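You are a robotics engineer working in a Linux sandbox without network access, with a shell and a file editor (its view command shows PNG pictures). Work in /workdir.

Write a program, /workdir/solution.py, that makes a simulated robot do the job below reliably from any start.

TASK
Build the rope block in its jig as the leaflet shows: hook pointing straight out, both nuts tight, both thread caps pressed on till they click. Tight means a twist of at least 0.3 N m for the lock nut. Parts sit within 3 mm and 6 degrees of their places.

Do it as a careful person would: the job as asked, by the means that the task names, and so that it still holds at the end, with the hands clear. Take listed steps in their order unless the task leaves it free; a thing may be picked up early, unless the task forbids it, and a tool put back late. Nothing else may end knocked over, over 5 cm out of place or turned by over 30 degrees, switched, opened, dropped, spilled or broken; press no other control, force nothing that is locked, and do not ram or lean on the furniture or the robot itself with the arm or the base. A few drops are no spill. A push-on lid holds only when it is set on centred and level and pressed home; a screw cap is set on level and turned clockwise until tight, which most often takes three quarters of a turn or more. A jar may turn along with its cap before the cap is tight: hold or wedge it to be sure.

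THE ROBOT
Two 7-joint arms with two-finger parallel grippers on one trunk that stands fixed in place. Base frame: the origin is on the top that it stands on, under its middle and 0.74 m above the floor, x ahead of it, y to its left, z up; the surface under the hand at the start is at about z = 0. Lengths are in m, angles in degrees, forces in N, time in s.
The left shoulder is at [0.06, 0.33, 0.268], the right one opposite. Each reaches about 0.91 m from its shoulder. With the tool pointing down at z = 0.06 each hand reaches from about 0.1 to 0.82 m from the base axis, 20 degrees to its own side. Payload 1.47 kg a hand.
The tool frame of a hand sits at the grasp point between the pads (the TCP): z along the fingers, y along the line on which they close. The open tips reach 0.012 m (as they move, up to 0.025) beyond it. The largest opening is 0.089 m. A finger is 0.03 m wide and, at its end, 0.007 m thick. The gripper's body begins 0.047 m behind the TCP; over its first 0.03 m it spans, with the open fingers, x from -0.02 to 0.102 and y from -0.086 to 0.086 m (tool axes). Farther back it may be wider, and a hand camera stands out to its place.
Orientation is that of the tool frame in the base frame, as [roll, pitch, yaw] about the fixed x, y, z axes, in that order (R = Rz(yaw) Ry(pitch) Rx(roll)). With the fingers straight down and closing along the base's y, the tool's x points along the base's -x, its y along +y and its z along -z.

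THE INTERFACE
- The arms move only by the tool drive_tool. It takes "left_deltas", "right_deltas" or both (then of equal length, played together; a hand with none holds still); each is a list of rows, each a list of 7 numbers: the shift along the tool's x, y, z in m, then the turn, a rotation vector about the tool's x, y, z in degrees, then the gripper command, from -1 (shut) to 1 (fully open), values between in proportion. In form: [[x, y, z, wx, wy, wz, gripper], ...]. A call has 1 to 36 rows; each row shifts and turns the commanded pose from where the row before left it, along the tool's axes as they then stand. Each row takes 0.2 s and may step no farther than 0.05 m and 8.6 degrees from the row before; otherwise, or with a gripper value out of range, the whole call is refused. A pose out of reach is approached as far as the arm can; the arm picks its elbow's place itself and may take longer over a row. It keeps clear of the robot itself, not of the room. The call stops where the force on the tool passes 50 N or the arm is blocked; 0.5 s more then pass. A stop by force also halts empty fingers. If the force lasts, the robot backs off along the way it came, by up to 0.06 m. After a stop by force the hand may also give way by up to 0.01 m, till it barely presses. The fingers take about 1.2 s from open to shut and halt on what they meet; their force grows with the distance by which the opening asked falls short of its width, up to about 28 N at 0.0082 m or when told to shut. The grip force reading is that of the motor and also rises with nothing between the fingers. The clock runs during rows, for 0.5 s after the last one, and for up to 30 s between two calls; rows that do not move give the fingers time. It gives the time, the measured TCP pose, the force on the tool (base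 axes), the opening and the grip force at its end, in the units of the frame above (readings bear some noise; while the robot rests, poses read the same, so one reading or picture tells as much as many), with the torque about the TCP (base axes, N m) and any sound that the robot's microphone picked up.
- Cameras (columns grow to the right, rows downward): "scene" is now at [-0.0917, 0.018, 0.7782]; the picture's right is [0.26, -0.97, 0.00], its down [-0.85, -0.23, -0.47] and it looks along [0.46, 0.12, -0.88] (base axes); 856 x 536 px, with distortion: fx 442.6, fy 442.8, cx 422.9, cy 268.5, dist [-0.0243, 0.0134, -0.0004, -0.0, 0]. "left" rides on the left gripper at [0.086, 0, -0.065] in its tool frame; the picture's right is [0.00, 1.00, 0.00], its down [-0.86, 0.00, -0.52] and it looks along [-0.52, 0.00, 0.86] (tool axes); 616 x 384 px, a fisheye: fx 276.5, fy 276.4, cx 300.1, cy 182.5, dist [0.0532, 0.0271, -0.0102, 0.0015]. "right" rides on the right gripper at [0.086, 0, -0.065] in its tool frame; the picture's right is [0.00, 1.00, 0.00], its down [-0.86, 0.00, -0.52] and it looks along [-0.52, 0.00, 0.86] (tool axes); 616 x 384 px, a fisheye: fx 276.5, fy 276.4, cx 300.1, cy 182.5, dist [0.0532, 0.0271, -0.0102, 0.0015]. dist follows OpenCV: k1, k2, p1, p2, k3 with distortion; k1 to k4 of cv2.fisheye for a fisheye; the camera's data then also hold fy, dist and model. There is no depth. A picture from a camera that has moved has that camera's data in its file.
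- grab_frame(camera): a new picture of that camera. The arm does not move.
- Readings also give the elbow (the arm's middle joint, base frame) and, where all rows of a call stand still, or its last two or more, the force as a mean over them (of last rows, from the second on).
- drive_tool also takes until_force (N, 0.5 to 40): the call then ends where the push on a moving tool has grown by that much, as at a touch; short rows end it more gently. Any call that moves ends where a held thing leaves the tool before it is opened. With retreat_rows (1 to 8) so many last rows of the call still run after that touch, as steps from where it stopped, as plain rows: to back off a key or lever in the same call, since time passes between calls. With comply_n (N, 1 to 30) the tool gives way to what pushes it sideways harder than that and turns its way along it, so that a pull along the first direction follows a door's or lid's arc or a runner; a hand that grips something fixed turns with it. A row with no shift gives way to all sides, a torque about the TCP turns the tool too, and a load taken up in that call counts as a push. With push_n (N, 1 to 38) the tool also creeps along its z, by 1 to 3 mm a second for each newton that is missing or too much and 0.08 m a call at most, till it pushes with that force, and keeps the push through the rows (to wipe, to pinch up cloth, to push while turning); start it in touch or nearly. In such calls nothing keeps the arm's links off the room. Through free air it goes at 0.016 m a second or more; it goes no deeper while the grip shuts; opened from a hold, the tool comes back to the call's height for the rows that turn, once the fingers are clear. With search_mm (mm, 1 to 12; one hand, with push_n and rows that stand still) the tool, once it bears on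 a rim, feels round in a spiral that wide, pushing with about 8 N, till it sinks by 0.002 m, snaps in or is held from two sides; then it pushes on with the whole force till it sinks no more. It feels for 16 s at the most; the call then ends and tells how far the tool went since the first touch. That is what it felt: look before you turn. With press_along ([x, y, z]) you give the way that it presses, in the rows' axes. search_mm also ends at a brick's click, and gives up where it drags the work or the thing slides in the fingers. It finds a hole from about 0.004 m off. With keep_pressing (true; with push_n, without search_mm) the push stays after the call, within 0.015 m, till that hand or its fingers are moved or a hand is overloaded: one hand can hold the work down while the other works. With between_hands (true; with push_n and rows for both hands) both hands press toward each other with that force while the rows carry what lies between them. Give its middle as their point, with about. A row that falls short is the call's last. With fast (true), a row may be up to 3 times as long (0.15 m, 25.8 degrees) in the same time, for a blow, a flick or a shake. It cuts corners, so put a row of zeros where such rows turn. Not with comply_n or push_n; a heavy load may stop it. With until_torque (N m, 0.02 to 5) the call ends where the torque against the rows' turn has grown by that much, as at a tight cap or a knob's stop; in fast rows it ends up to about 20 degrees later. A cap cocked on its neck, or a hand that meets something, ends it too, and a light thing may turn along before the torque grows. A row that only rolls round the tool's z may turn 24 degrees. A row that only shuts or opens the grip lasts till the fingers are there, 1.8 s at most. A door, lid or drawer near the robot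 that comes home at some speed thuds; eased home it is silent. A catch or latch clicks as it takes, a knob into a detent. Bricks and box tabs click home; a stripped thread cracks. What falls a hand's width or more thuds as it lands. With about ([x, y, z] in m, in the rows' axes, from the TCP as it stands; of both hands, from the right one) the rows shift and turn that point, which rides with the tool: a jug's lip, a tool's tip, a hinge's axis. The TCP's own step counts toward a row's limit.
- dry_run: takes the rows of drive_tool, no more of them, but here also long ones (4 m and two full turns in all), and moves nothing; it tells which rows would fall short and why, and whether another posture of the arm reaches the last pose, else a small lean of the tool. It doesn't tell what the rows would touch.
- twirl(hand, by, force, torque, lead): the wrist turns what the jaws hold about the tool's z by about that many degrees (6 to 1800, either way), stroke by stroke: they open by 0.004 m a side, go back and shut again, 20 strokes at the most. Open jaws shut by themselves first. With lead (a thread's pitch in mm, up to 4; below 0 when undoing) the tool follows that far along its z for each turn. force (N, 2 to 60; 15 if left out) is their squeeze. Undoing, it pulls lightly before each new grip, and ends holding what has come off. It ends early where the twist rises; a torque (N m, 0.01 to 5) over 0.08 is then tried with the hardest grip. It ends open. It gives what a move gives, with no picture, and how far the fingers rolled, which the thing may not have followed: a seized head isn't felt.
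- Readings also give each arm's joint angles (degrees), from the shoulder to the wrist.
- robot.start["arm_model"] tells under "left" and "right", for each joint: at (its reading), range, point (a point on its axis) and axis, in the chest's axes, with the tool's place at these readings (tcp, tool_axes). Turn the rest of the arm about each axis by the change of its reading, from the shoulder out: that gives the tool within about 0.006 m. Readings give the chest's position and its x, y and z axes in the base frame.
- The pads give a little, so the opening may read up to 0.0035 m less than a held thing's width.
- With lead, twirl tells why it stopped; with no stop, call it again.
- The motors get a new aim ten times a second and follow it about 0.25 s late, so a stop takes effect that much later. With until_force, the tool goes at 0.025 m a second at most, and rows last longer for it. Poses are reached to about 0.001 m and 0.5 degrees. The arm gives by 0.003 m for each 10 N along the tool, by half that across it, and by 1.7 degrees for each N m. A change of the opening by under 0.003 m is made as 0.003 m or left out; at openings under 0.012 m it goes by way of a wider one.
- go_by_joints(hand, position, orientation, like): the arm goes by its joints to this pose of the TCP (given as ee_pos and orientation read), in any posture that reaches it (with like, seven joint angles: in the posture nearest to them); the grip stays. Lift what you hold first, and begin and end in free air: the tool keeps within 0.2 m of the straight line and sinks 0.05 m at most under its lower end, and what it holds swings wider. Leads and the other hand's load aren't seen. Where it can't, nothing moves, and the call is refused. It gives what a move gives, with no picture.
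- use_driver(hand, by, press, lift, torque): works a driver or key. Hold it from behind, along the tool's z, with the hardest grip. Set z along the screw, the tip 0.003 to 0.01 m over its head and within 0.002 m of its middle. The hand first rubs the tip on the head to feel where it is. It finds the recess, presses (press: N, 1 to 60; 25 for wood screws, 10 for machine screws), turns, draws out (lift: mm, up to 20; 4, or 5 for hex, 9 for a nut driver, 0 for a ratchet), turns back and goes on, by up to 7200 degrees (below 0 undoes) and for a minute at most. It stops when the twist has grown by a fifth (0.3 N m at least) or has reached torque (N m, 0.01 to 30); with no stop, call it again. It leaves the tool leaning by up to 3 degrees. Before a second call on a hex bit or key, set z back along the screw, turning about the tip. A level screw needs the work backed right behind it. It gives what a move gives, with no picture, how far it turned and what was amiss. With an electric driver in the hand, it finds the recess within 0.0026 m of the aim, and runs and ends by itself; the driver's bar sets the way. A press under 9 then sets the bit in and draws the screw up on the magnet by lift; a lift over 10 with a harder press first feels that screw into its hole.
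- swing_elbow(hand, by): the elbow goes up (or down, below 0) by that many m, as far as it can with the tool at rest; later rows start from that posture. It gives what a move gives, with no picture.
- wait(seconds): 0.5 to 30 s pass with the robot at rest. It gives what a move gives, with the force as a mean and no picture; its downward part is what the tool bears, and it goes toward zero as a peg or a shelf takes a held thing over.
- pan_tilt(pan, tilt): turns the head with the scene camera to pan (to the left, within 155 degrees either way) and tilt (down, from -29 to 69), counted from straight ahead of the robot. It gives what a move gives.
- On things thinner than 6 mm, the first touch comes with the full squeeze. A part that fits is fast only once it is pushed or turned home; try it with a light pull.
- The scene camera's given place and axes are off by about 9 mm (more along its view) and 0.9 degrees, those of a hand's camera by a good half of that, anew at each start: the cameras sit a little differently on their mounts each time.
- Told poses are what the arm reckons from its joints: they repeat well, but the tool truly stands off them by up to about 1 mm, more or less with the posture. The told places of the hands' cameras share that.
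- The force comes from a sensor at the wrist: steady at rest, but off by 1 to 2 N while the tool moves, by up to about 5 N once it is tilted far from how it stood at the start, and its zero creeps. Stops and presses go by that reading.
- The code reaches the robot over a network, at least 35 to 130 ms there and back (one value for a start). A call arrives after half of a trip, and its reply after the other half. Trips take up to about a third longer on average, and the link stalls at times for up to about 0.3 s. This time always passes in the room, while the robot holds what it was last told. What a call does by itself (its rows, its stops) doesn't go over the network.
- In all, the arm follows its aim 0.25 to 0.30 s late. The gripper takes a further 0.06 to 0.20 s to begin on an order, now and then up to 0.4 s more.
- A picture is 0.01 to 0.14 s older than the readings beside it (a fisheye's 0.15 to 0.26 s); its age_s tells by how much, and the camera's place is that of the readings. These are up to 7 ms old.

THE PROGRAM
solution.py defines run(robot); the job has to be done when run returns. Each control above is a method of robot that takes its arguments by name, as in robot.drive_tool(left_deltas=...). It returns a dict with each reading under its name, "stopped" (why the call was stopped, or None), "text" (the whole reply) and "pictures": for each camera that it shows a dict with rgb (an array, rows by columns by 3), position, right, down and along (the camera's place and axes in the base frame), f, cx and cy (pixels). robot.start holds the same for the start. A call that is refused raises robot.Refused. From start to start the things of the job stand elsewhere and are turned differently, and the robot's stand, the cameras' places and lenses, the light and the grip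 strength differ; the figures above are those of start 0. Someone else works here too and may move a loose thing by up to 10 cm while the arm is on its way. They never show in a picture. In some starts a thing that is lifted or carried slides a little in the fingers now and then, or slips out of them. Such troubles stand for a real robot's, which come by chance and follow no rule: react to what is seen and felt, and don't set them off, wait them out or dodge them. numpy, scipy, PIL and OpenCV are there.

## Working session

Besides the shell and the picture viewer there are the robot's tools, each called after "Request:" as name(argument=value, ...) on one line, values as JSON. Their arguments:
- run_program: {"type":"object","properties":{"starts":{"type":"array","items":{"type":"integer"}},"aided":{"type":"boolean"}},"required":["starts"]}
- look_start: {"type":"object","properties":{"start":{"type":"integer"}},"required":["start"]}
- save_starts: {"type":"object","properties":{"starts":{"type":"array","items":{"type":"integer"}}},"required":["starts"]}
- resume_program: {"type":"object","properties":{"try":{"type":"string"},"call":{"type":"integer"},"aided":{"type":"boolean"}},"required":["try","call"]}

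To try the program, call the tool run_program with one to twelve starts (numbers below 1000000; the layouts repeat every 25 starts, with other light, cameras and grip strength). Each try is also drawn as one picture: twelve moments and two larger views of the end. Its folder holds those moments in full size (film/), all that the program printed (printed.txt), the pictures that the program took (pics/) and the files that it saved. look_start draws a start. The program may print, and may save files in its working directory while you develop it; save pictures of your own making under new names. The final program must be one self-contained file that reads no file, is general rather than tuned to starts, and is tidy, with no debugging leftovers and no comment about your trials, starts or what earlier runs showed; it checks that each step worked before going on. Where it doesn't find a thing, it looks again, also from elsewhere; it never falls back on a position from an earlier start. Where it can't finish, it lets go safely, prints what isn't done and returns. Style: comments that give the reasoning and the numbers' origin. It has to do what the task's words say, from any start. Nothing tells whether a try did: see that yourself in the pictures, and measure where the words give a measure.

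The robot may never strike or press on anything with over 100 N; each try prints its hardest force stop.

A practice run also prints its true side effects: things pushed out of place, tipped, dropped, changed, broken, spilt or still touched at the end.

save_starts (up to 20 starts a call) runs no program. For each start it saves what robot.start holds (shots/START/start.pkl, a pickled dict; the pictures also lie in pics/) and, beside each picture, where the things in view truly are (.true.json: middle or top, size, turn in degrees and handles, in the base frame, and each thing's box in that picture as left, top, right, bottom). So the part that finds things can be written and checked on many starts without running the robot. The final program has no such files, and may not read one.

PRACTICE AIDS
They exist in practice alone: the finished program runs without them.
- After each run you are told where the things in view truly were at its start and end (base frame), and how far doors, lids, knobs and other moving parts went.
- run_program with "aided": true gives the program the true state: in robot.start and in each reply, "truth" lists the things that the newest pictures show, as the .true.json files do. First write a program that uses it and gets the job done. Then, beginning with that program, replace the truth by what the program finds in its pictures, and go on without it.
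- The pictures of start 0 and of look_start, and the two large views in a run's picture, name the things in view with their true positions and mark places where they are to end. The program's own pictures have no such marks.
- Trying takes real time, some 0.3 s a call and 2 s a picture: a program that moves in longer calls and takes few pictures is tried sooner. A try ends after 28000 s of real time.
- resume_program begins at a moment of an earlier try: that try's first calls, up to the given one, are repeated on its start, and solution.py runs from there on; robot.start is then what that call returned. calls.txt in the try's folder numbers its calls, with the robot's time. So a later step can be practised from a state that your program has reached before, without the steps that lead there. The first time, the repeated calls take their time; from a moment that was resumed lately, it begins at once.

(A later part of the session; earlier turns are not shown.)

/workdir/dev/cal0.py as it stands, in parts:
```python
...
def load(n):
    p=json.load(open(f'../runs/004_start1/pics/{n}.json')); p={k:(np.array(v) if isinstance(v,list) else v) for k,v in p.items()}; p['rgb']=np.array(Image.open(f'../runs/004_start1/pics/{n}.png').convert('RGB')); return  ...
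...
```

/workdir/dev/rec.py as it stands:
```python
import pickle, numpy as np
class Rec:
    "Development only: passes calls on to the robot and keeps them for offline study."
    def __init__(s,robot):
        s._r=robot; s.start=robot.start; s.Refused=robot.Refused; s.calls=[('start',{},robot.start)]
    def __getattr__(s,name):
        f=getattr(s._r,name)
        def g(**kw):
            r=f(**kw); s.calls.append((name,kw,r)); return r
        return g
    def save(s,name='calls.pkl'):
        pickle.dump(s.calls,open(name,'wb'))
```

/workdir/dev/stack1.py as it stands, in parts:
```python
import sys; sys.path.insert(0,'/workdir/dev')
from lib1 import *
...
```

View /tmp/m_a.png

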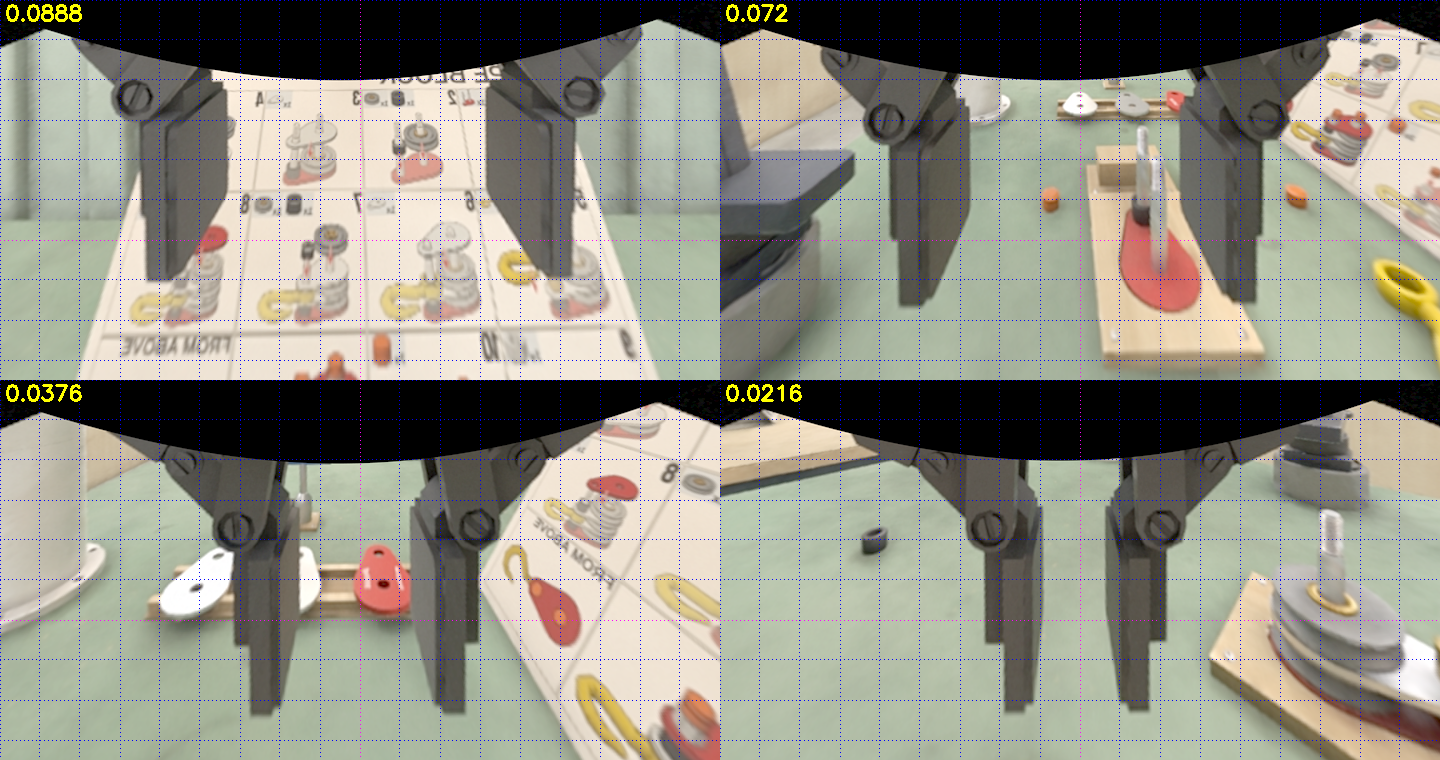

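```bash
mkdir -p /workdir/src; cd /workdir/src; cat > a_head.py <<'EOF'
import math

import cv2
import numpy as np
from scipy.ndimage import map_coordinates
from scipy.optimize import least_squares
from scipy.spatial.transform import Rotation


class Trouble(Exception):
    """A step did not work out; the message says what was seen or felt."""


# --------------------------------------------------------------------------
# Frames. A pose is a pair (place, axes) of a 3-vector and a 3 x 3 matrix.
# --------------------------------------------------------------------------

UP = np.array([0.0, 0.0, 1.0])


def wrap(angle, period=360.0):
    return (angle + period / 2) % period - period / 2


def heading(angle):
    return np.array([math.cos(math.radians(angle)), math.sin(math.radians(angle))])


def bearing(vector):
    return math.degrees(math.atan2(vector[1], vector[0]))


def turn(axis, angle):
    return Rotation.from_euler(axis, angle, degrees=True).as_matrix()


def flat_pose(xy, z, yaw=0.0):
    return np.array([xy[0], xy[1], z], float), turn("z", yaw)


def compose(a, b):
    return a[0] + a[1] @ b[0], a[1] @ b[1]


def invert(pose):
    return -pose[1].T @ pose[0], pose[1].T


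def apply(pose, points):
    return np.asarray(points, float) @ pose[1].T + pose[0]


def raised(pose, height):
    return pose[0] + height * UP, pose[1]


def tool_axes(yaw, lean=0.0):
    """Fingers down, the hand camera looking toward `yaw`.

    A positive lean swings the fingers that way too, which lowers the camera's side.
    """
    return turn("z", yaw) @ turn("y", -lean) @ np.diag([-1.0, 1.0, -1.0])


def yaw_and_lean(axes):
    yaw = bearing(axes[:, 1]) - 90.0
    return yaw, math.degrees(math.atan2(axes[:2, 2] @ heading(yaw), -axes[2, 2]))
EOF
cat > c_hand.py <<'EOF'


# --------------------------------------------------------------------------
# One arm
# --------------------------------------------------------------------------

FULL_OPENING = 0.089
HIGH = 0.33          # tool height that clears the leaflet (0.265) with fingers and load


def tip_reach(opening):
    """How far the fingertips stand beyond the TCP; they swing on an arc (felt on the table)."""
    return float(np.interp(opening, [0.0, 0.022, 0.033, 0.045, 0.056, 0.067, 0.089],
                           [0.0252, 0.0254, 0.025, 0.024, 0.022, 0.0198, 0.0124]))


class Hand:
    """Moves one arm, keeps track of its commanded pose and takes its pictures."""

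    def __init__(self, robot, name):
        self.robot, self.name = robot, name
        self.side = 1 if name == "left" else -1
        self.reply = robot.start
        self.shoulder = (np.array(robot.start["chest position"])
                         + np.array(robot.start["arm_model"][name]["point"][0]))
        self.aim = self.pose()
        self.opening = self.reading("grip_width")
        picture = robot.start["pictures"][name]
        axes = np.column_stack([picture[key] for key in ("right", "down", "along")])
        told = np.array(picture["position"], float), Rotation.from_matrix(axes).as_matrix()
        self.mount = compose(invert(self.aim), told)      # the camera in the tool's frame

    def reading(self, key):
        return self.reply[f"{self.name}_{key}"]

    def pose(self):
        return (np.array(self.reading("ee_pos"), float),
                Rotation.from_euler("xyz", self.reading("orientation"), degrees=True).as_matrix())

    def rows(self, poses):
        grip = float(np.clip(2 * self.opening / FULL_OPENING - 1, -1, 1))
        rows, before = [], self.aim
        for pose in poses:
            shift, axes = compose(invert(before), pose)
            rows.append([*map(float, shift),
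                         *map(float, Rotation.from_matrix(axes).as_rotvec(degrees=True)), grip])
            before = pose
        return rows

    def line(self, goal, start=None, step=0.03):
        """Poses along a straight way, none farther apart than one row may go."""
        place, axes = start or self.aim
        twist = Rotation.from_matrix(axes.T @ goal[1]).as_rotvec(degrees=True)
        count = max(1, math.ceil(np.linalg.norm(goal[0] - place) / step),
                    math.ceil(np.linalg.norm(twist) / 8))
        return [(place + (goal[0] - place) * u,
                 axes @ Rotation.from_rotvec(twist * u, degrees=True).as_matrix())
                for u in np.arange(1, count + 1) / count]

    def polar(self, pose):
        """Radius and azimuth about the shoulder, height, wrist roll and lean of a tool pose.

        The roll is 0 with the camera looking back at the shoulder; joint 7 follows it.
        """
        offset = pose[0][:2] - self.shoulder[:2]
        yaw, lean = yaw_and_lean(pose[1])
        return np.array([np.linalg.norm(offset), bearing(offset), pose[0][2],
                         wrap(yaw - bearing(offset) - 180), lean])

    def from_polar(self, radius, azimuth, z, roll, lean):
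        xy = self.shoulder[:2] + radius * heading(azimuth)
        return np.array([*xy, z]), tool_axes(roll + azimuth + 180, lean)

    def arc(self, goal, start=None):
        """Poses along an arc round the shoulder, which never winds joint 7 past its ends."""
        a, b = self.polar(start or self.aim), self.polar(goal)
        d = b - a
        length = math.hypot(d[0], max(a[0], b[0]) * math.radians(d[1]), d[2])
        count = max(1, math.ceil(length / 0.035), math.ceil(math.hypot(d[1] + d[3], d[4]) / 8))
        return [self.from_polar(*(a + d * u)) for u in np.arange(1, count) / count] + [goal]

    def follow(self, poses, rest=0, **options):
        """Drives through the poses. Returns why the robot stopped early, or None."""
        poses = list(poses) + [poses[-1]] * rest
        for first in range(0, len(poses), 36):
            part = poses[first:first + 36]
            self.reply = self.robot.drive_tool(**{f"{self.name}_deltas": self.rows(part)}, **options)
            self.aim = part[-1]
            if self.reply["stopped"]:
                self.aim = self.pose()        # a stop makes the present pose the commanded one
                return self.reply["stopped"]
        return None

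    def grip(self, opening):
        """Opens or shuts the fingers where they are; returns the opening that they reach."""
        self.opening = opening
        self.follow([self.aim], rest=1)
        return self.reading("grip_width")

    def unfold(self, goal):
        """Goes to an upright pose by the joints, ending with the elbow straight above the arm."""
        _, azimuth, _, roll, _ = self.polar(goal)
        self.reply = self.robot.go_by_joints(
            hand=self.name, position=[float(v) for v in goal[0]],
            orientation=[float(v) for v in Rotation.from_matrix(goal[1]).as_euler("xyz", degrees=True)],
            like=[float(v) for v in (-self.side * azimuth, -25, 0, 135, 0, 70, self.side * roll)])
        self.aim = self.pose() if self.reply["stopped"] else goal
EOF
cat > /workdir/dev/mk.py <<'EOF'
import glob,sys
src=''.join(open(f).read() for f in sorted(glob.glob('/workdir/src/[a-z]_*.py')))
open('/workdir/dev/prog.py','w').write(src)
if len(sys.argv)>1 and sys.argv[1]=='final': open('/workdir/solution.py','w').write(src)
EOF
python3 ../dev/mk.py; cd ..; cat > solution.py <<'EOF'
import sys; sys.path.insert(0,'/workdir/dev')
from prog import *
from rec import Rec
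def run(robot):
    robot=Rec(robot)
    try: go(robot)
    finally: robot.save()
def go(robot):
    hands=[Hand(robot,n) for n in ('left','right')]
    T=[]
    def pic(h):
        for t in robot.grab_frame(camera=h.name)['truth']:
            if not any(o['name']==t['name'] and np.hypot(*np.subtract(o['centre'][:2],t['centre'][:2]))<.012 for o in T): T.append(t)
    def at(h,x,y,z,yaw,lean=0): return np.array([x,y*h.side,z]),tool_axes(yaw*h.side,lean)
    for h in hands:
        h.follow(h.line((np.r_[h.aim[0][:2],.36],h.aim[1])))
    for h in sorted(hands,key=lambda h:-h.side*h.aim[0][1]):
        h.unfold(at(h,.30,.36,.35,180))
    for h in hands:
        for v in ((.30,.36,HIGH,180),(.28,.13,HIGH,180),(.52,.13,HIGH,180),(.66,.16,HIGH,180,-25),(.52,.38,HIGH,180)):
            s=h.follow(h.arc(at(h,*v)),rest=2); pic(h)
            if s or np.linalg.norm(h.pose()[0]-h.aim[0])>.003: print('short',v,s)
        h.follow(h.arc(at(h,.30,.36,HIGH,180)))
    t=[t for t in T if 'pinned' in t['name']][0]
    c=np.array(t['centre'][:2])
    for h in hands:
        h.opening=.089
        az=bearing(c-h.shoulder[:2])
        h.follow(h.arc((np.r_[c,HIGH],tool_axes(az+180-130))))
        for roll,z,ahead,aside in ((-130,.19,0,0),(-90,.135,.0,.05),(-40,.135,.04,0),(0,.135,-.04,-.03),(40,.19,.03,.05),(90,.135,0,-.05),(130,.135,.03,.02)):
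            yaw=az+180+roll
            s=h.follow(h.arc((np.r_[c+ahead*heading(yaw)+aside*heading(yaw+90),z],tool_axes(yaw))),rest=2); pic(h)
        h.follow(h.line((np.r_[h.aim[0][:2],HIGH],h.aim[1])))
        for t in T:
            q=np.array(t['centre'][:2]); r=np.linalg.norm(q-h.shoulder[:2])
            if q[1]*h.side<0 or any(k in t['name'] for k in ('leaf','spanner','pinned')) or not .22<r<.62 or np.hypot(*q)<.2: continue
            yaw=bearing(q-c)+np.random.uniform(-50,50)
            if abs(wrap(yaw-bearing(q-h.shoulder[:2])-180))>140: yaw=bearing(q-h.shoulder[:2])+180+np.sign(wrap(yaw-bearing(q-h.shoulder[:2])-180))*110
            lf=[t for t in T if 'leaf' in t['name']]
            if lf:
                d=(np.array([q,q-.11*heading(yaw)])-lf[0]['centre'][:2])@turn('z',lf[0]['yaw'])[:2,:2]
                if (np.maximum(abs(d[:,0])-.21,abs(d[:,1])-.097)<.07).any(): continue
            h.opening=.06
            h.follow(h.arc((np.r_[q,.30],tool_axes(yaw))))
            h.follow(h.line((np.r_[q+.03*heading(yaw),.09 if np.linalg.norm(q-c)>.17 and q[1]>-.28 else .125],tool_axes(yaw)),step=.045),rest=2); pic(h)
            h.follow(h.line((np.r_[q,.30],tool_axes(yaw)),step=.045))
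        h.follow(h.arc(at(h,.30,.36,HIGH,180)))
EOF
```

```text
(no output)
```

Request:
run_program(starts=[100,102,109,120,121,107], aided=true)

```text
start 100: the program ran to its end; ended at 142 s after 92 calls; force stops 0; side effects: none; picture: runs/019_start100/film.png
truly, at the start (base frame, m): rope sheave middle [0.333, 0.475, 0.008], turned 21.0 degrees; rope sheave middle [0.123, 0.129, 0.008], turned 51.0 degrees; rope sheave middle [0.225, 0.297, 0.008], turned -136.0 degrees; divider plate middle [0.2, -0.173, 0.016], turned -90.0 degrees; black spacer middle [0.176, 0.497, 0.008], turned -111.0 degrees; divider plate middle [0.29, -0.173, 0.016], turned -90.0 degrees; black spacer middle [0.367, 0.217, 0.008], turned -12.0 degrees; top cheek plate middle [0.381, -0.174, 0.017], turned -90.0 degrees; brass hook bush middle [0.124, 0.223, 0.008], turned 152.0 degrees; lifting hook middle [0.313, 0.557, 0.008], turned 179.0 degrees; lock nut middle [0.349, -0.063, 0.006], turned 104.0 degrees; thread cap middle [0.405, -0.072, 0.008], turned -166.0 degrees; lock nut middle [0.306, 0.205, 0.006], turned 9.0 degrees; thread cap middle [0.409, 0.083, 0.008], turned 127.0 degrees; block leaflet middle [0.556, 0.21, 0.133], turned -86.0 degrees; pinned cheek plate middle [0.25, 0.104, 0.051], turned -90.0 degrees
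truly, at the end (base frame, m): rope sheave middle [0.333, 0.475, 0.008], turned 21.0 degrees; rope sheave middle [0.123, 0.129, 0.008], turned 51.0 degrees; rope sheave middle [0.225, 0.297, 0.008], turned -136.0 degrees; divider plate middle [0.2, -0.173, 0.016], turned -90.0 degrees; black spacer middle [0.176, 0.497, 0.008], turned -111.0 degrees; divider plate middle [0.29, -0.173, 0.016], turned -90.0 degrees; black spacer middle [0.367, 0.217, 0.008], turned -12.0 degrees; top cheek plate middle [0.381, -0.174, 0.017], turned -90.0 degrees; brass hook bush middle [0.124, 0.223, 0.008], turned 152.0 degrees; lifting hook middle [0.313, 0.557, 0.008], turned 179.0 degrees; lock nut middle [0.349, -0.063, 0.006], turned 104.0 degrees; thread cap middle [0.405, -0.072, 0.008], turned -166.0 degrees; lock nut middle [0.306, 0.205, 0.006], turned 9.0 degrees; thread cap middle [0.409, 0.083, 0.008], turned 127.0 degrees; blue box spanner middle [0.28, -0.3, 0.054], turned 0.0 degrees; block leaflet middle [0.556, 0.21, 0.133], turned -86.0 degrees

start 102: the program ran to its end; ended at 143 s after 100 calls; force stops 0; side effects: none; picture: runs/019_start102/film.png
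truly, at the start (base frame, m): rope sheave middle [0.643, -0.2, 0.008], turned -50.0 degrees; rope sheave middle [0.828, -0.218, 0.008], turned -59.0 degrees; rope sheave middle [0.833, 0.028, 0.008], turned 112.0 degrees; divider plate middle [0.277, 0.05, 0.016], turned 180.0 degrees; black spacer middle [0.418, -0.129, 0.008], turned 42.0 degrees; divider plate middle [0.277, -0.04, 0.016], turned 180.0 degrees; black spacer middle [0.676, 0.163, 0.008], turned -25.0 degrees; top cheek plate middle [0.272, -0.131, 0.017], turned -178.0 degrees; brass hook bush middle [0.596, -0.095, 0.008], turned -149.0 degrees; lifting hook middle [0.569, 0.171, 0.008], turned 168.0 degrees; lock nut middle [0.755, -0.095, 0.006], turned 175.0 degrees; thread cap middle [0.565, 0.101, 0.008], turned -3.0 degrees; lock nut middle [0.637, -0.104, 0.006], turned -100.0 degrees; thread cap middle [0.346, -0.161, 0.008], turned 168.0 degrees; pinned cheek plate middle [0.554, 0.0, 0.051], turned 180.0 degrees; block leaflet middle [0.469, -0.369, 0.133], turned 178.0 degrees
truly, at the end (base frame, m): rope sheave middle [0.643, -0.2, 0.008], turned -50.0 degrees; rope sheave middle [0.828, -0.218, 0.008], turned -59.0 degrees; rope sheave middle [0.833, 0.028, 0.008], turned 112.0 degrees; divider plate middle [0.277, 0.05, 0.016], turned 180.0 degrees; black spacer middle [0.418, -0.129, 0.008], turned 42.0 degrees; divider plate middle [0.277, -0.04, 0.016], turned 180.0 degrees; black spacer middle [0.676, 0.163, 0.008], turned -25.0 degrees; top cheek plate middle [0.272, -0.131, 0.017], turned -178.0 degrees; brass hook bush middle [0.596, -0.095, 0.008], turned -149.0 degrees; lifting hook middle [0.569, 0.171, 0.008], turned 168.0 degrees; lock nut middle [0.755, -0.095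, 0.006], turned 175.0 degrees; thread cap middle [0.565, 0.101, 0.008], turned -3.0 degrees; lock nut middle [0.637, -0.104, 0.006], turned -100.0 degrees; thread cap middle [0.346, -0.161, 0.008], turned 168.0 degrees; block leaflet middle [0.469, -0.369, 0.133], turned 178.0 degrees; pinned cheek plate middle [0.554, 0.0, 0.051], turned 180.0 degrees

start 109: the program ran to its end; ended at 126 s after 88 calls; force stops 0; side effects: none; picture: runs/019_start109/film.png
truly, at the start (base frame, m): rope sheave middle [0.321, 0.04, 0.008], turned 110.0 degrees; rope sheave middle [0.309, -0.068, 0.008], turned -178.0 degrees; rope sheave middle [0.275, 0.19, 0.008], turned -37.0 degrees; divider plate middle [0.726, -0.047, 0.016], turned -2.0 degrees; black spacer middle [0.409, -0.115, 0.008], turned -139.0 degrees; divider plate middle [0.723, 0.04, 0.016], turned 0.0 degrees; black spacer middle [0.191, 0.186, 0.008], turned 12.0 degrees; top cheek plate middle [0.723, 0.13, 0.017], turned 0.0 degrees; brass hook bush middle [0.377, 0.118, 0.008], turned 178.0 degrees; lifting hook middle [0.24, -0.235, 0.008], turned 75.0 degrees; lock nut middle [0.493, -0.189, 0.006], turned 51.0 degrees; thread cap middle [0.648, -0.039, 0.008], turned 119.0 degrees; lock nut middle [0.531, -0.086, 0.006], turned 114.0 degrees; thread cap middle [0.481, 0.108, 0.008], turned 72.0 degrees; pinned cheek plate middle [0.446, 0.0, 0.051], turned 0.0 degrees; block leaflet middle [0.395, 0.35, 0.133], turned -2.0 degrees
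truly, at the end (base frame, m): rope sheave middle [0.321, 0.04, 0.008], turned 110.0 degrees; rope sheave middle [0.309, -0.068, 0.008], turned -178.0 degrees; rope sheave middle [0.275, 0.19, 0.008], turned -37.0 degrees; divider plate middle [0.726, -0.047, 0.016], turned -2.0 degrees; black spacer middle [0.409, -0.115, 0.008], turned -139.0 degrees; divider plate middle [0.723, 0.04, 0.016], turned 0.0 degrees; black spacer middle [0.191, 0.186, 0.008], turned 12.0 degrees; top cheek plate middle [0.723, 0.13, 0.017], turned 0.0 degrees; brass hook bush middle [0.377, 0.118, 0.008], turned 178.0 degrees; lifting hook middle [0.24, -0.235, 0.008], turned 75.0 degrees; lock nut middle [0.493, -0.189, 0.006], turned 51.0 degrees; thread cap middle [0.648, -0.039, 0.008], turned 119.0 degrees; lock nut middle [0.531, -0.086, 0.006], turned 114.0 degrees; thread cap middle [0.481, 0.108, 0.008], turned 72.0 degrees; block leaflet middle [0.395, 0.35, 0.133], turned -2.0 degrees; pinned cheek plate middle [0.446, 0.0, 0.051], turned 0.0 degrees
short (0.3, 0.36, 0.33, 180) stopped in row 3 (left hand): the arm was blocked (forearm on something outside); the commanded pose is now the measured one

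start 120: the program ran to its end; ended at 156 s after 108 calls; force stops 0; side effects: none; picture: runs/019_start120/film.png
truly, at the start (base frame, m): rope sheave middle [0.418, 0.306, 0.008], turned -105.0 degrees; rope sheave middle [0.169, 0.034, 0.008], turned -93.0 degrees; rope sheave middle [0.309, 0.221, 0.008], turned -136.0 degrees; divider plate middle [0.25, -0.323, 0.016], turned -90.0 degrees; black spacer middle [0.392, -0.249, 0.008], turned 163.0 degrees; divider plate middle [0.349, -0.327, 0.016], turned -90.0 degrees; black spacer middle [0.447, 0.139, 0.008], turned 81.0 degrees; top cheek plate middle [0.43, -0.323, 0.017], turned -90.0 degrees; brass hook bush middle [0.406, -0.043, 0.008], turned 85.0 degrees; lifting hook middle [0.481, -0.011, 0.008], turned 81.0 degrees; lock nut middle [0.229, 0.123, 0.006], turned 82.0 degrees; thread cap middle [0.423, -0.144, 0.008], turned 74.0 degrees; lock nut middle [0.376, -0.36, 0.006], turned 24.0 degrees; thread cap middle [0.372, 0.031, 0.008], turned -24.0 degrees; pinned cheek plate middle [0.3, -0.046, 0.051], turned -90.0 degrees; blue box spanner middle [0.33, -0.45, 0.054], turned 0.0 degrees
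truly, at the end (base frame, m): rope sheave middle [0.418, 0.306, 0.008], turned -105.0 degrees; rope sheave middle [0.169, 0.034, 0.008], turned -93.0 degrees; rope sheave middle [0.309, 0.221, 0.008], turned -136.0 degrees; divider plate middle [0.25, -0.323, 0.016], turned -90.0 degrees; black spacer middle [0.392, -0.249, 0.008], turned 163.0 degrees; divider plate middle [0.349, -0.327, 0.016], turned -90.0 degrees; black spacer middle [0.447, 0.139, 0.008], turned 81.0 degrees; top cheek plate middle [0.43, -0.323, 0.017], turned -90.0 degrees; brass hook bush middle [0.406, -0.043, 0.008], turned 85.0 degrees; lifting hook middle [0.481, -0.011, 0.008], turned 81.0 degrees; lock nut middle [0.229, 0.123, 0.006], turned 82.0 degrees; thread cap middle [0.423, -0.144, 0.008], turned 74.0 degrees; lock nut middle [0.376, -0.36, 0.006], turned 24.0 degrees; thread cap middle [0.372, 0.031, 0.008], turned -24.0 degrees; blue box spanner middle [0.33, -0.45, 0.054], turned 0.0 degrees; pinned cheek plate middle [0.3, -0.046, 0.051], turned -90.0 degrees

start 121: the program ran to its end; ended at 154 s after 100 calls; force stops 0; side effects: none; picture: runs/019_start121/film.png
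truly, at the start (base frame, m): rope sheave middle [0.149, 0.05, 0.008], turned 51.0 degrees; rope sheave middle [0.43, -0.026, 0.008], turned 63.0 degrees; rope sheave middle [0.107, 0.193, 0.008], turned 143.0 degrees; divider plate middle [0.25, -0.323, 0.016], turned -90.0 degrees; black spacer middle [0.319, 0.419, 0.008], turned -10.0 degrees; divider plate middle [0.34, -0.323, 0.016], turned -90.0 degrees; black spacer middle [0.26, 0.278, 0.008], turned 2.0 degrees; top cheek plate middle [0.43, -0.323, 0.017], turned -90.0 degrees; brass hook bush middle [0.168, -0.051, 0.008], turned -139.0 degrees; lifting hook middle [0.326, 0.087, 0.008], turned -159.0 degrees; lock nut middle [0.483, -0.171, 0.006], turned 32.0 degrees; thread cap middle [0.41, 0.058, 0.008], turned -50.0 degrees; lock nut middle [0.356, -0.399, 0.006], turned -57.0 degrees; thread cap middle [0.267, -0.218, 0.008], turned -56.0 degrees; blue box spanner middle [0.33, -0.45, 0.054], turned 0.0 degrees; pinned cheek plate middle [0.3, -0.046, 0.051], turned -90.0 degrees
truly, at the end (base frame, m): rope sheave middle [0.149, 0.05, 0.008], turned 51.0 degrees; rope sheave middle [0.43, -0.026, 0.008], turned 63.0 degrees; rope sheave middle [0.107, 0.193, 0.008], turned 143.0 degrees; divider plate middle [0.25, -0.323, 0.016], turned -90.0 degrees; black spacer middle [0.269, 0.429, 0.008], turned -15.0 degrees; divider plate middle [0.34, -0.323, 0.016], turned -90.0 degrees; black spacer middle [0.26, 0.278, 0.008], turned 2.0 degrees; top cheek plate middle [0.43, -0.323, 0.017], turned -90.0 degrees; brass hook bush middle [0.168, -0.051, 0.008], turned -139.0 degrees; lifting hook middle [0.326, 0.087, 0.008], turned -159.0 degrees; lock nut middle [0.483, -0.171, 0.006], turned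 32.0 degrees; thread cap middle [0.41, 0.058, 0.008], turned -50.0 degrees; lock nut middle [0.356, -0.399, 0.006], turned -57.0 degrees; thread cap middle [0.267, -0.218, 0.008], turned -56.0 degrees; blue box spanner middle [0.33, -0.45, 0.054], turned 0.0 degrees; pinned cheek plate middle [0.3, -0.046, 0.051], turned -90.0 degrees

start 107: the program ran to its end; ended at 146 s after 100 calls; force stops 0; side effects: none; picture: runs/019_start107/film.png
truly, at the start (base frame, m): rope sheave middle [0.255, 0.288, 0.008], turned -104.0 degrees; rope sheave middle [0.105, 0.16, 0.008], turned -173.0 degrees; rope sheave middle [0.119, -0.017, 0.008], turned -143.0 degrees; divider plate middle [0.2, -0.323, 0.016], turned -90.0 degrees; black spacer middle [0.314, 0.056, 0.008], turned -158.0 degrees; divider plate middle [0.29, -0.323, 0.016], turned -90.0 degrees; black spacer middle [0.274, -0.2, 0.008], turned -79.0 degrees; top cheek plate middle [0.38, -0.323, 0.017], turned -90.0 degrees; brass hook bush middle [0.326, 0.327, 0.008], turned -126.0 degrees; lifting hook middle [0.28, 0.161, 0.008], turned 66.0 degrees; lock nut middle [0.386, -0.114, 0.006], turned -158.0 degrees; thread cap middle [0.331, -0.052, 0.008], turned -175.0 degrees; lock nut middle [0.378, 0.032, 0.006], turned -82.0 degrees; thread cap middle [0.367, -0.245, 0.008], turned 117.0 degrees; block leaflet middle [0.553, -0.119, 0.133], turned -90.0 degrees; pinned cheek plate middle [0.25, -0.046, 0.051], turned -90.0 degrees
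truly, at the end (base frame, m): rope sheave middle [0.255, 0.288, 0.008], turned -104.0 degrees; rope sheave middle [0.105, 0.16, 0.008], turned -173.0 degrees; rope sheave middle [0.119, -0.017, 0.008], turned -143.0 degrees; divider plate middle [0.2, -0.323, 0.016], turned -90.0 degrees; black spacer middle [0.314, 0.056, 0.008], turned -158.0 degrees; divider plate middle [0.29, -0.323, 0.016], turned -90.0 degrees; black spacer middle [0.274, -0.2, 0.008], turned -79.0 degrees; top cheek plate middle [0.38, -0.323, 0.017], turned -90.0 degrees; brass hook bush middle [0.326, 0.327, 0.008], turned -126.0 degrees; lifting hook middle [0.28, 0.161, 0.008], turned 66.0 degrees; lock nut middle [0.386, -0.114, 0.006], turned -158.0 degrees; thread cap middle [0.331, -0.052, 0.008], turned -175.0 degrees; lock nut middle [0.378, 0.032, 0.006], turned -82.0 degrees; thread cap middle [0.367, -0.245, 0.008], turned 117.0 degrees; blue box spanner middle [0.28, -0.45, 0.054], turned 0.0 degrees; block leaflet middle [0.553, -0.119, 0.133], turned -90.0 degrees
```

```bash
ls /workdir/runs; du -sh /workdir/runs; df -h /workdir | tail -1
```

```text
003_start2
004_start1
005_start1
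006_start1
007_start1
008_start1
009_start1
010_start1
011_start1
012_start1
013_start1
014_start1
015_start1
016_start1
018_start12
019_start100
019_start102
019_start107
019_start109
019_start120
019_start121
622M	/workdir/runs
/dev/vda        252G  2.2G   80G   3% /
```

```bash
cd /workdir; python3 -c "
import pickle
c=pickle.load(open('runs/019_start109/calls.pkl','rb'))
for i,(n,k,r) in enumerate(c[:18]):
    if 'left_ee_pos' in r: print(i,n,r['time'],r['left_ee_pos'],r['left_orientation'],r['left_joint angles'],r['left_elbow'],r['left_ft_force'],r['stopped'])
"; ls runs/019_start109/film
```

```text
0 start 0.0 [0.3694, 0.1309, 0.3636] [180.0, 0.0, 180.0] [60.8, -23.0, -21.9, 115.4, -8.4, 86.1, -138.9] [0.043, 0.4, 0.557] [0.0, 0.0, 0.0] None
1 drive_tool 0.8 [0.3694, 0.1309, 0.3597] [180.0, 0.0, 180.0] [60.8, -23.1, -21.9, 116.0, -8.4, 85.6, -138.9] [0.0429, 0.401, 0.557] [0.1, -0.2, 0.2] None
2 drive_tool 1.8 [0.3695, 0.1308, 0.3598] [180.0, 0.0, 180.0] [60.8, -23.1, -21.9, 116.0, -8.4, 85.5, -138.9] [0.0429, 0.401, 0.557] [0.0, 0.0, 0.4] None
3 go_by_joints 5.2 [0.3695, 0.1308, 0.3598] [180.0, 0.0, 180.0] [60.8, -23.1, -21.9, 116.0, -8.4, 85.5, -138.9] [0.0429, 0.401, 0.557] [0.1, -0.2, 0.3] None
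4 go_by_joints 6.9 [0.3704, 0.1938, 0.3619] [-179.4, -1.5, -140.4] [46.1, -28.0, -17.4, 120.0, -6.5, 86.9, -109.5] [0.0058, 0.408, 0.55] [-0.1, 0.0, 0.0] stopped (left hand): the arm was blocked; the commanded pose is now the measured one
5 drive_tool 8.9 [0.3693, 0.2068, 0.3594] [179.7, -1.2, -131.4] [39.2, -28.1, -13.4, 120.9, -5.2, 87.2, -103.8] [-0.0049, 0.398, 0.5499] [0.0, 0.0, 0.2] stopped in row 3 (left hand): the arm was blocked (forearm on something outside); the commanded pose is now the measured one
7 drive_tool 13.3 [0.2803, 0.1301, 0.3302] [-179.9, -0.1, 0.0] [13.5, -38.5, 20.1, 131.3, 12.3, 85.6, 28.5] [-0.084, 0.346, 0.5279] [0.1, -0.1, 0.2] None
9 drive_tool 16.1 [0.52, 0.13, 0.3297] [-179.9, 0.0, 0.0] [5.2, 4.7, 19.3, 95.0, -1.7, 80.6, 24.7] [0.1309, 0.3059, 0.556] [-0.1, -0.1, 0.0] None
11 drive_tool 18.1 [0.6597, 0.1602, 0.3306] [180.0, -24.9, -0.1] [3.9, 10.7, 15.6, 95.9, -13.7, 50.8, 25.0] [0.1633, 0.3091, 0.547] [-0.2, 0.0, 0.4] None
13 drive_tool 21.0 [0.5192, 0.3806, 0.3296] [179.8, 0.1, 0.1] [-11.0, -3.3, 4.5, 103.9, 0.4, 79.5, -6.5] [0.096, 0.3331, 0.5641] [0.0, -0.2, 0.4] None
15 drive_tool 23.3 [0.2995, 0.3599, 0.3293] [179.8, 0.1, 0.1] [-11.3, -47.0, 2.5, 138.2, 2.0, 88.9, -9.6] [-0.115, 0.293, 0.5059] [0.2, -0.2, 0.0] None
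16 drive_tool 24.5 [0.3, 0.36, 0.3298] [179.8, 0.1, 0.0] [-11.3, -46.9, 2.5, 138.1, 2.0, 88.9, -9.6] [-0.114, 0.293, 0.5069] [0.0, -0.3, 0.0] None
00_0s.png
01_13s.png
02_27s.png
03_35s.png
04_49s.png
05_62s.png
06_73s.png
07_84s.png
08_98s.png
09_104s.png
10_116s.png
11_126s.png
```

View /workdir/runs/019_start109/film.png

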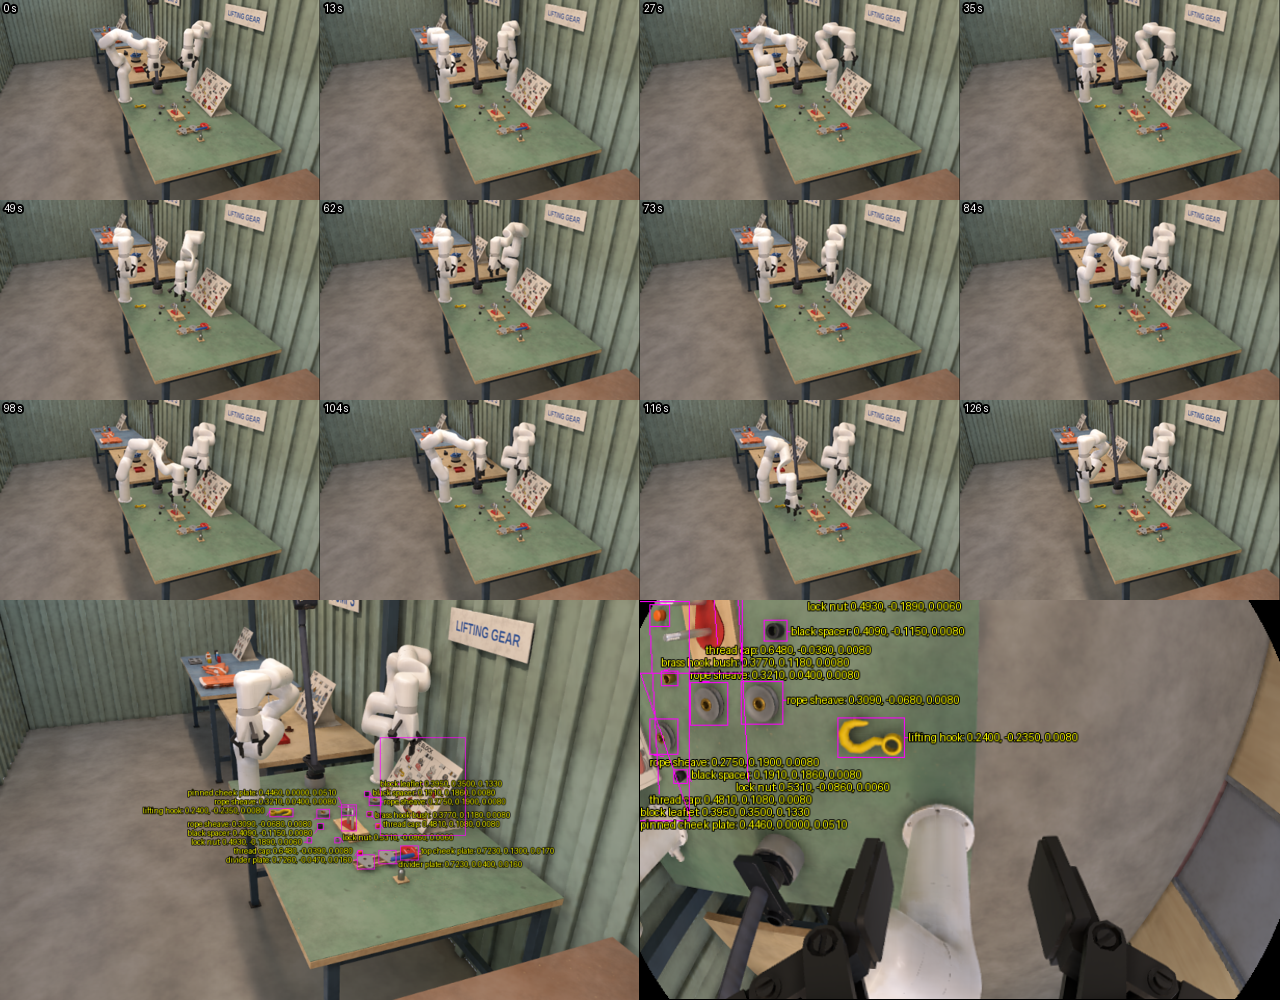

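```bash
cd /workdir/src; cat > b_view.py <<'EOF'


# --------------------------------------------------------------------------
# Pictures
# --------------------------------------------------------------------------

class View:
    """One fisheye picture of a hand camera with the tool's pose at that moment."""

    def __init__(self, hand, picture):
        self.hand, self.tool, self.opening = hand, hand.pose(), hand.reading("grip_width")
        self.focal = np.array([picture["f"], picture["fy"]], float)
        self.middle = np.array([picture["cx"], picture["cy"]], float)
        self.distortion = np.array(picture["dist"], float)
        self.rgb = picture["rgb"].astype(np.float32)

    def camera(self, mount=None):
        return compose(self.tool, mount or self.hand.mount)

    def project(self, points, mount=None):
        """Pixels (column, row) of points in the base frame; the model is that of cv2.fisheye."""
        q = apply(invert(self.camera(mount)), points)
        radius = np.maximum(np.hypot(q[..., 0], q[..., 1]), 1e-9)
        angle = np.minimum(np.arctan2(radius, q[..., 2]), 1.4)      # the lens ends before 80 degrees
        bent = angle * np.polyval([*self.distortion[::-1], 1.0], angle ** 2)
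        return q[..., :2] * (bent / radius)[..., None] * self.focal + self.middle
EOF
cd ../dev; python3 mk.py; cat > data.py <<'EOF'
import pickle,glob,numpy as np
import prog
from prog import *
class Fake:
    def __init__(s,start): s.start=start
def load(run):
    "hands, [(call number, View)], truth at first sight"
    d=glob.glob(f'/workdir/runs/{run}*')[0] if '/' not in run else run
    calls=pickle.load(open(d+'/calls.pkl','rb')); rb=Fake(calls[0][2])
    H={n:Hand(rb,n) for n in('left','right')}; V=[]; T=[]
    for i,(n,k,r) in enumerate(calls):
        if 'left_ee_pos' in r:
            for h in H.values(): h.reply=r
        for c,p in r.get('pictures',{}).items():
            if c in H:
                v=View(H[c],p); v.call=i; v.truth=r.get('truth',[]); v.pic=p; V.append(v)
        for t in r.get('truth',[]):
            if not any(o['name']==t['name'] and np.hypot(*np.subtract(o['centre'][:2],t['centre'][:2]))<.012 for o in T): T.append(t)
    return H,V,T
def ortho(v,im,x0,x1,y0,y1,z,res):
    g=np.mgrid[x1:x0:-res,y1:y0:-res]; uv=v.project(np.dstack([g[0],g[1],np.full_like(g[0],z)])).astype(np.float32)
    return cv2.remap(im,uv[...,0],uv[...,1],cv2.INTER_LINEAR)
def sheet(ims,cols,out='/tmp/m_a.png',scale=1):
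    ims=[np.clip(i,0,255).astype(np.uint8) for i in ims]; ims=[np.dstack([i]*3) if i.ndim==2 else i for i in ims]
    if scale!=1: ims=[cv2.resize(i,None,fx=scale,fy=scale,interpolation=cv2.INTER_AREA if scale<1 else cv2.INTER_CUBIC) for i in ims]
    h=max(i.shape[0] for i in ims);w=max(i.shape[1] for i in ims)
    W=np.zeros((h*((len(ims)+cols-1)//cols),w*cols,3),np.uint8)
    for k,i in enumerate(ims): W[k//cols*h:k//cols*h+i.shape[0],k%cols*w:k%cols*w+i.shape[1]]=i
    cv2.imwrite(out,W[...,::-1])
EOF
python3 - <<'EOF'
from data import *
H,V,T=load('019_start109'); H2,V2,T2=load('019_start107')
sheet([v.rgb for v in V[:12]]+[v.rgb for v in V2[2:10]],4,scale=.75)
EOF
```

```text
(no output)
```

View /tmp/m_a.png

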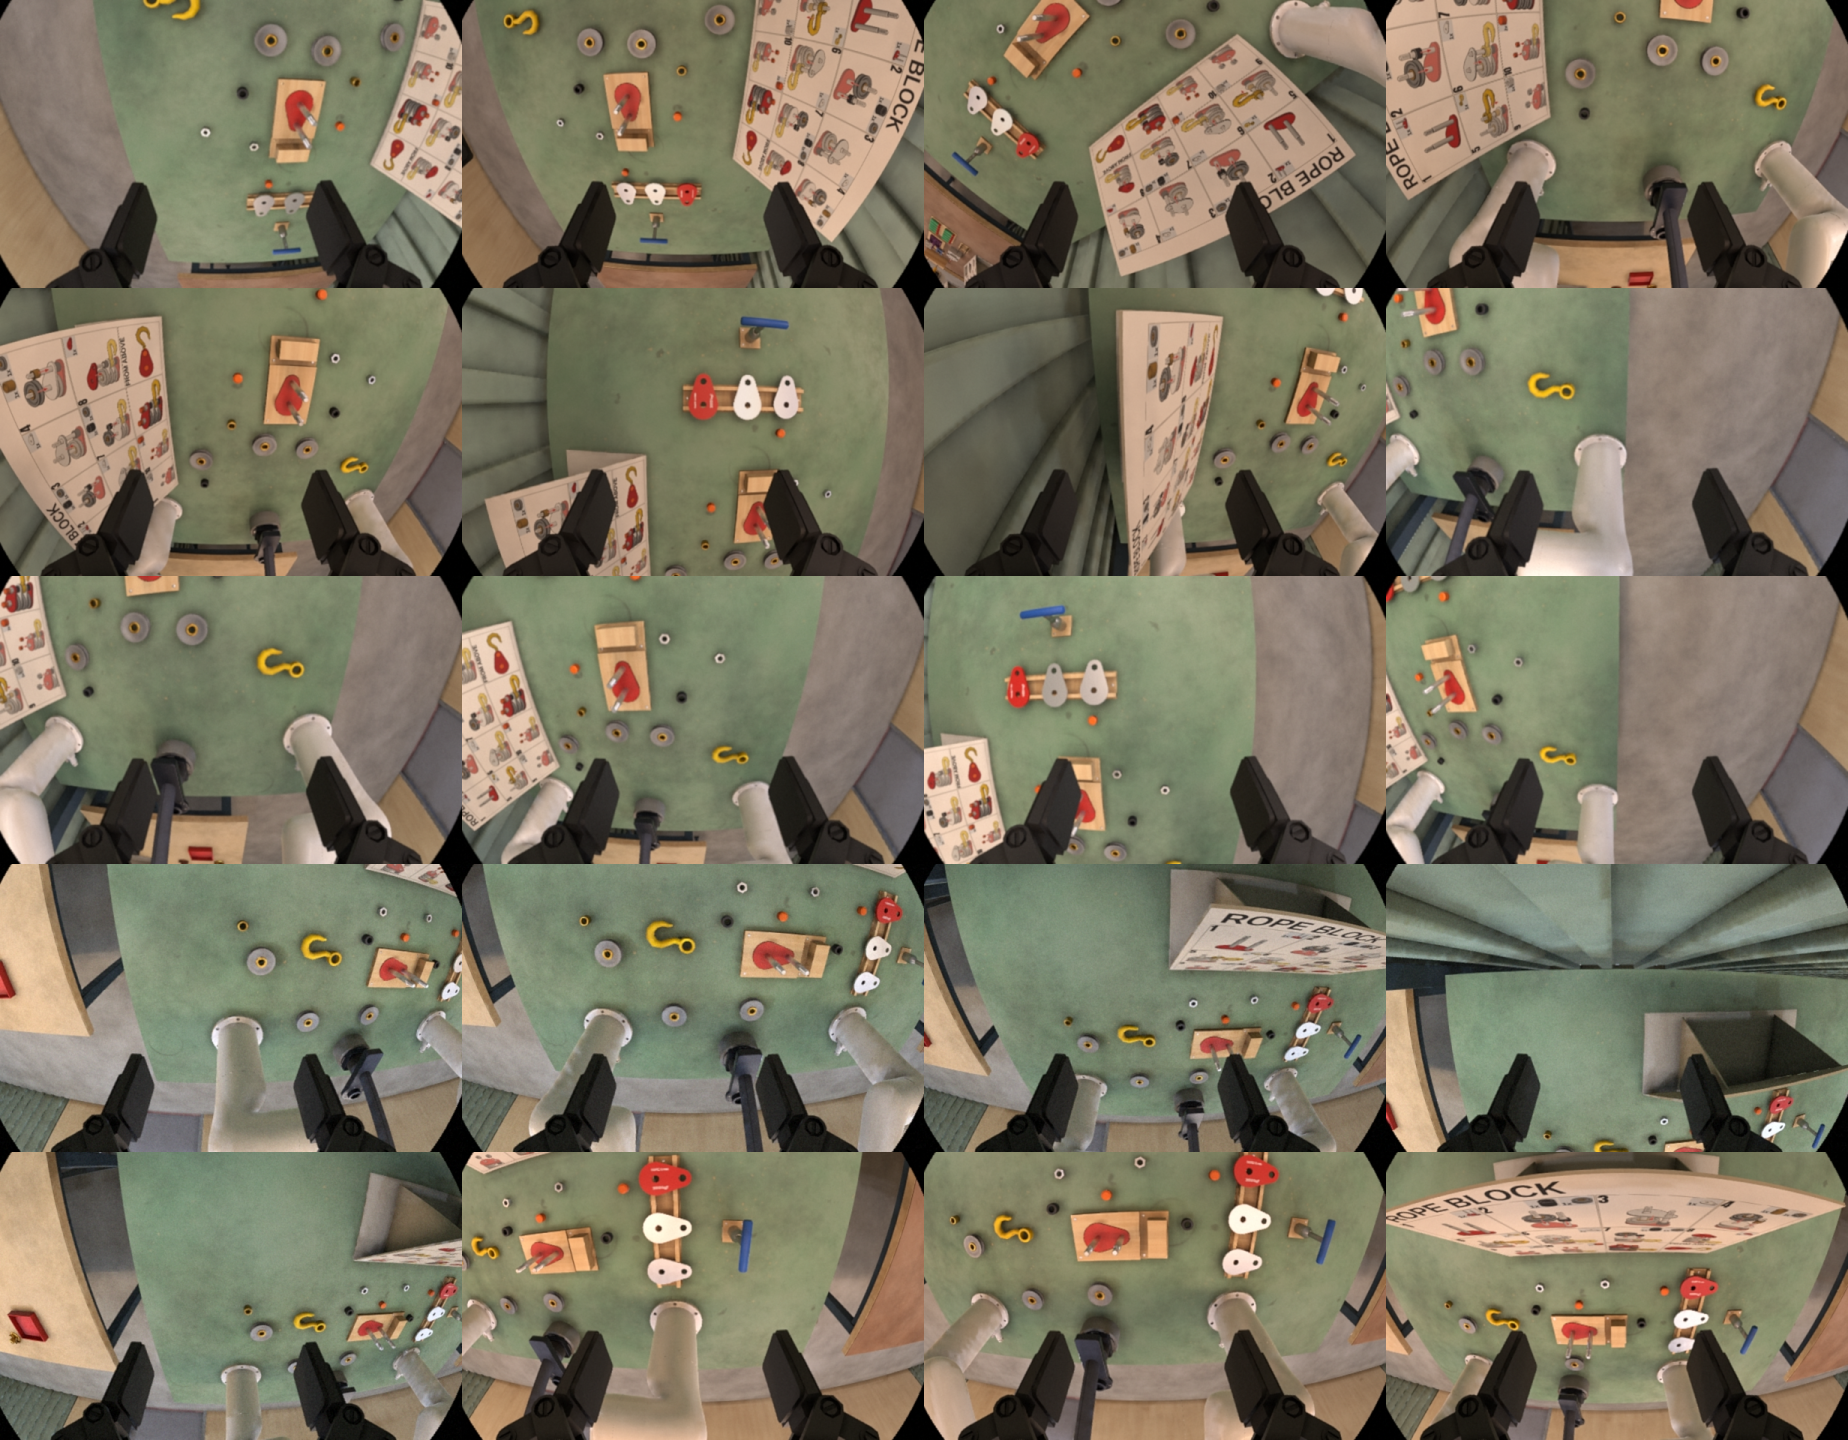

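```bash
cd /workdir/dev; python3 - <<'EOF'
from data import *
for run in ('100','102','109','120','121','107'):
    H,V,T=load('019_start'+run)
    for h in H:
        o=[]
        for v in V:
            if v.hand.name!=h: continue
            im=v.rgb[:220,100:516].reshape(-1,3)+4; m=(im[:,1]>im[:,0]*1.08)&(im[:,1]>im[:,2]*1.08)&(im[:,1]>50)
            c=np.median(im[m],0); d=np.log(cv2.GaussianBlur(v.rgb,(0,0),.8)[:220,100:516].reshape(-1,3)[m]+4); 
            o.append([np.log(c[0]/c[1]),np.log(c[2]/c[1]),c[1],m.mean(),1.48*np.median(abs(d[:,0]-d[:,1]-np.median(d[:,0]-d[:,1]))),1.48*np.median(abs(d[:,2]-d[:,1]-np.median(d[:,2]-d[:,1])))])
        o=np.array(o); print(run,h,len(o),'min',o.min(0).round(2),'med',np.median(o,0).round(3),'max',o.max(0).round(2))
ims=[]
for run in ('100','102','109','120','121','107'):
    H,V,T=load('019_start'+run)
    for k in ('lock nut','brass','black'):
        n=0
        for v in V[12:]:
            for t in T:
                if k in t['name'] and np.hypot(*(v.tool[0][:2]-t['centre'][:2]))<.04 and v.tool[0][2]<.13:
                    u,w=v.project(np.array(t['centre'])).astype(int); ims.append(v.rgb[max(w-40,0):w+40,u-40:u+40]); n+=1
sheet(ims,9,scale=2.5)
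EOF
```

```text
100 left 17 min [-1.10e-01 -2.70e-01  1.08e+02  1.70e-01  1.00e-02  1.00e-02] med [-9.70e-02 -2.60e-01  1.50e+02  3.64e-01  1.30e-02  1.10e-02] max [-8.00e-02 -2.50e-01  1.67e+02  6.40e-01  2.00e-02  2.00e-02]
100 right 17 min [-1.10e-01 -2.70e-01  1.15e+02  2.30e-01  1.00e-02  1.00e-02] med [-9.70e-02 -2.62e-01  1.21e+02  4.51e-01  1.20e-02  9.00e-03] max [-9.00e-02 -2.50e-01  1.41e+02  7.70e-01  2.00e-02  2.00e-02]
102 left 16 min [-1.20e-01 -2.90e-01  1.29e+02  4.60e-01  1.00e-02  1.00e-02] med [-1.190e-01 -2.730e-01  1.435e+02  6.680e-01  1.900e-02  1.300e-02] max [-1.00e-01 -2.60e-01  1.68e+02  8.00e-01  2.00e-02  3.00e-02]
102 right 20 min [-1.10e-01 -2.50e-01  1.27e+02  3.10e-01  1.00e-02  1.00e-02] med [-1.070e-01 -2.290e-01  1.465e+02  5.960e-01  1.500e-02  1.400e-02] max [-9.00e-02 -1.60e-01  1.63e+02  7.30e-01  3.00e-02  4.00e-02]
109 left 16 min [nan nan nan  0. nan nan] med [nan nan nan  0. nan nan] max [ nan  nan  nan 0.01  nan  nan]
109 right 17 min [-1.00e-01 -2.50e-01  1.19e+02  5.00e-02  1.00e-02  1.00e-02] med [-9.50e-02 -2.36e-01  1.33e+02  2.85e-01  1.10e-02  1.30e-02] max [-8.00e-02 -2.20e-01  1.52e+02  7.90e-01  2.00e-02  4.00e-02]
120 left 18 min [-1.00e-01 -2.30e-01  1.08e+02  1.20e-01  1.00e-02  1.00e-02] med [-9.200e-02 -2.140e-01  1.225e+02  3.120e-01  1.100e-02  9.000e-03] max [-8.00e-02 -2.10e-01  1.31e+02  4.60e-01  2.00e-02  2.00e-02]
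120 right 20 min [-2.4e-01 -1.7e-01  9.8e+01  4.6e-01  1.0e-02  1.0e-02] med [-2.260e-01 -1.640e-01  1.215e+02  7.230e-01  2.000e-02  1.200e-02] max [-1.90e-01 -1.10e-01  1.33e+02  8.70e-01  4.00e-02  3.00e-02]
121 left 17 min [-1.10e-01 -2.80e-01  1.08e+02  2.10e-01  1.00e-02  1.00e-02] med [-9.90e-02 -2.76e-01  1.16e+02  4.37e-01  1.30e-02  1.10e-02] max [-9.00e-02 -2.60e-01  1.32e+02  7.80e-01  2.00e-02  2.00e-02]
121 right 19 min [-1.1e-01 -3.0e-01  9.2e+01  8.0e-02  1.0e-02  1.0e-02] med [-9.20e-02 -2.85e-01  1.32e+02  3.97e-01  1.00e-02  9.00e-03] max [-8.00e-02 -2.80e-01  1.47e+02  7.90e-01  2.00e-02  2.00e-02]
107 left 17 min [-1.30e-01 -2.00e-01  1.21e+02  5.50e-01  1.00e-02  1.00e-02] med [-1.21e-01 -1.84e-01  1.39e+02  6.76e-01  2.10e-02  2.20e-02] max [-1.00e-01 -1.50e-01  1.46e+02  8.60e-01  3.00e-02  6.00e-02]
107 right 19 min [nan nan nan  0. nan nan] med [  nan   nan   nan 0.001   nan   nan] max [ nan  nan  nan 0.01  nan  nan]
numpy/_core/fromnumeric.py:3860: RuntimeWarning: Mean of empty slice.
  return _methods._mean(a, axis=axis, dtype=dtype,
numpy/_core/_methods.py:136: RuntimeWarning: invalid value encountered in divide
  ret = um.true_divide(
numpy/_core/_methods.py:144: RuntimeWarning: invalid value encountered in divide
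  ret = ret.dtype.type(ret / rcount)
```

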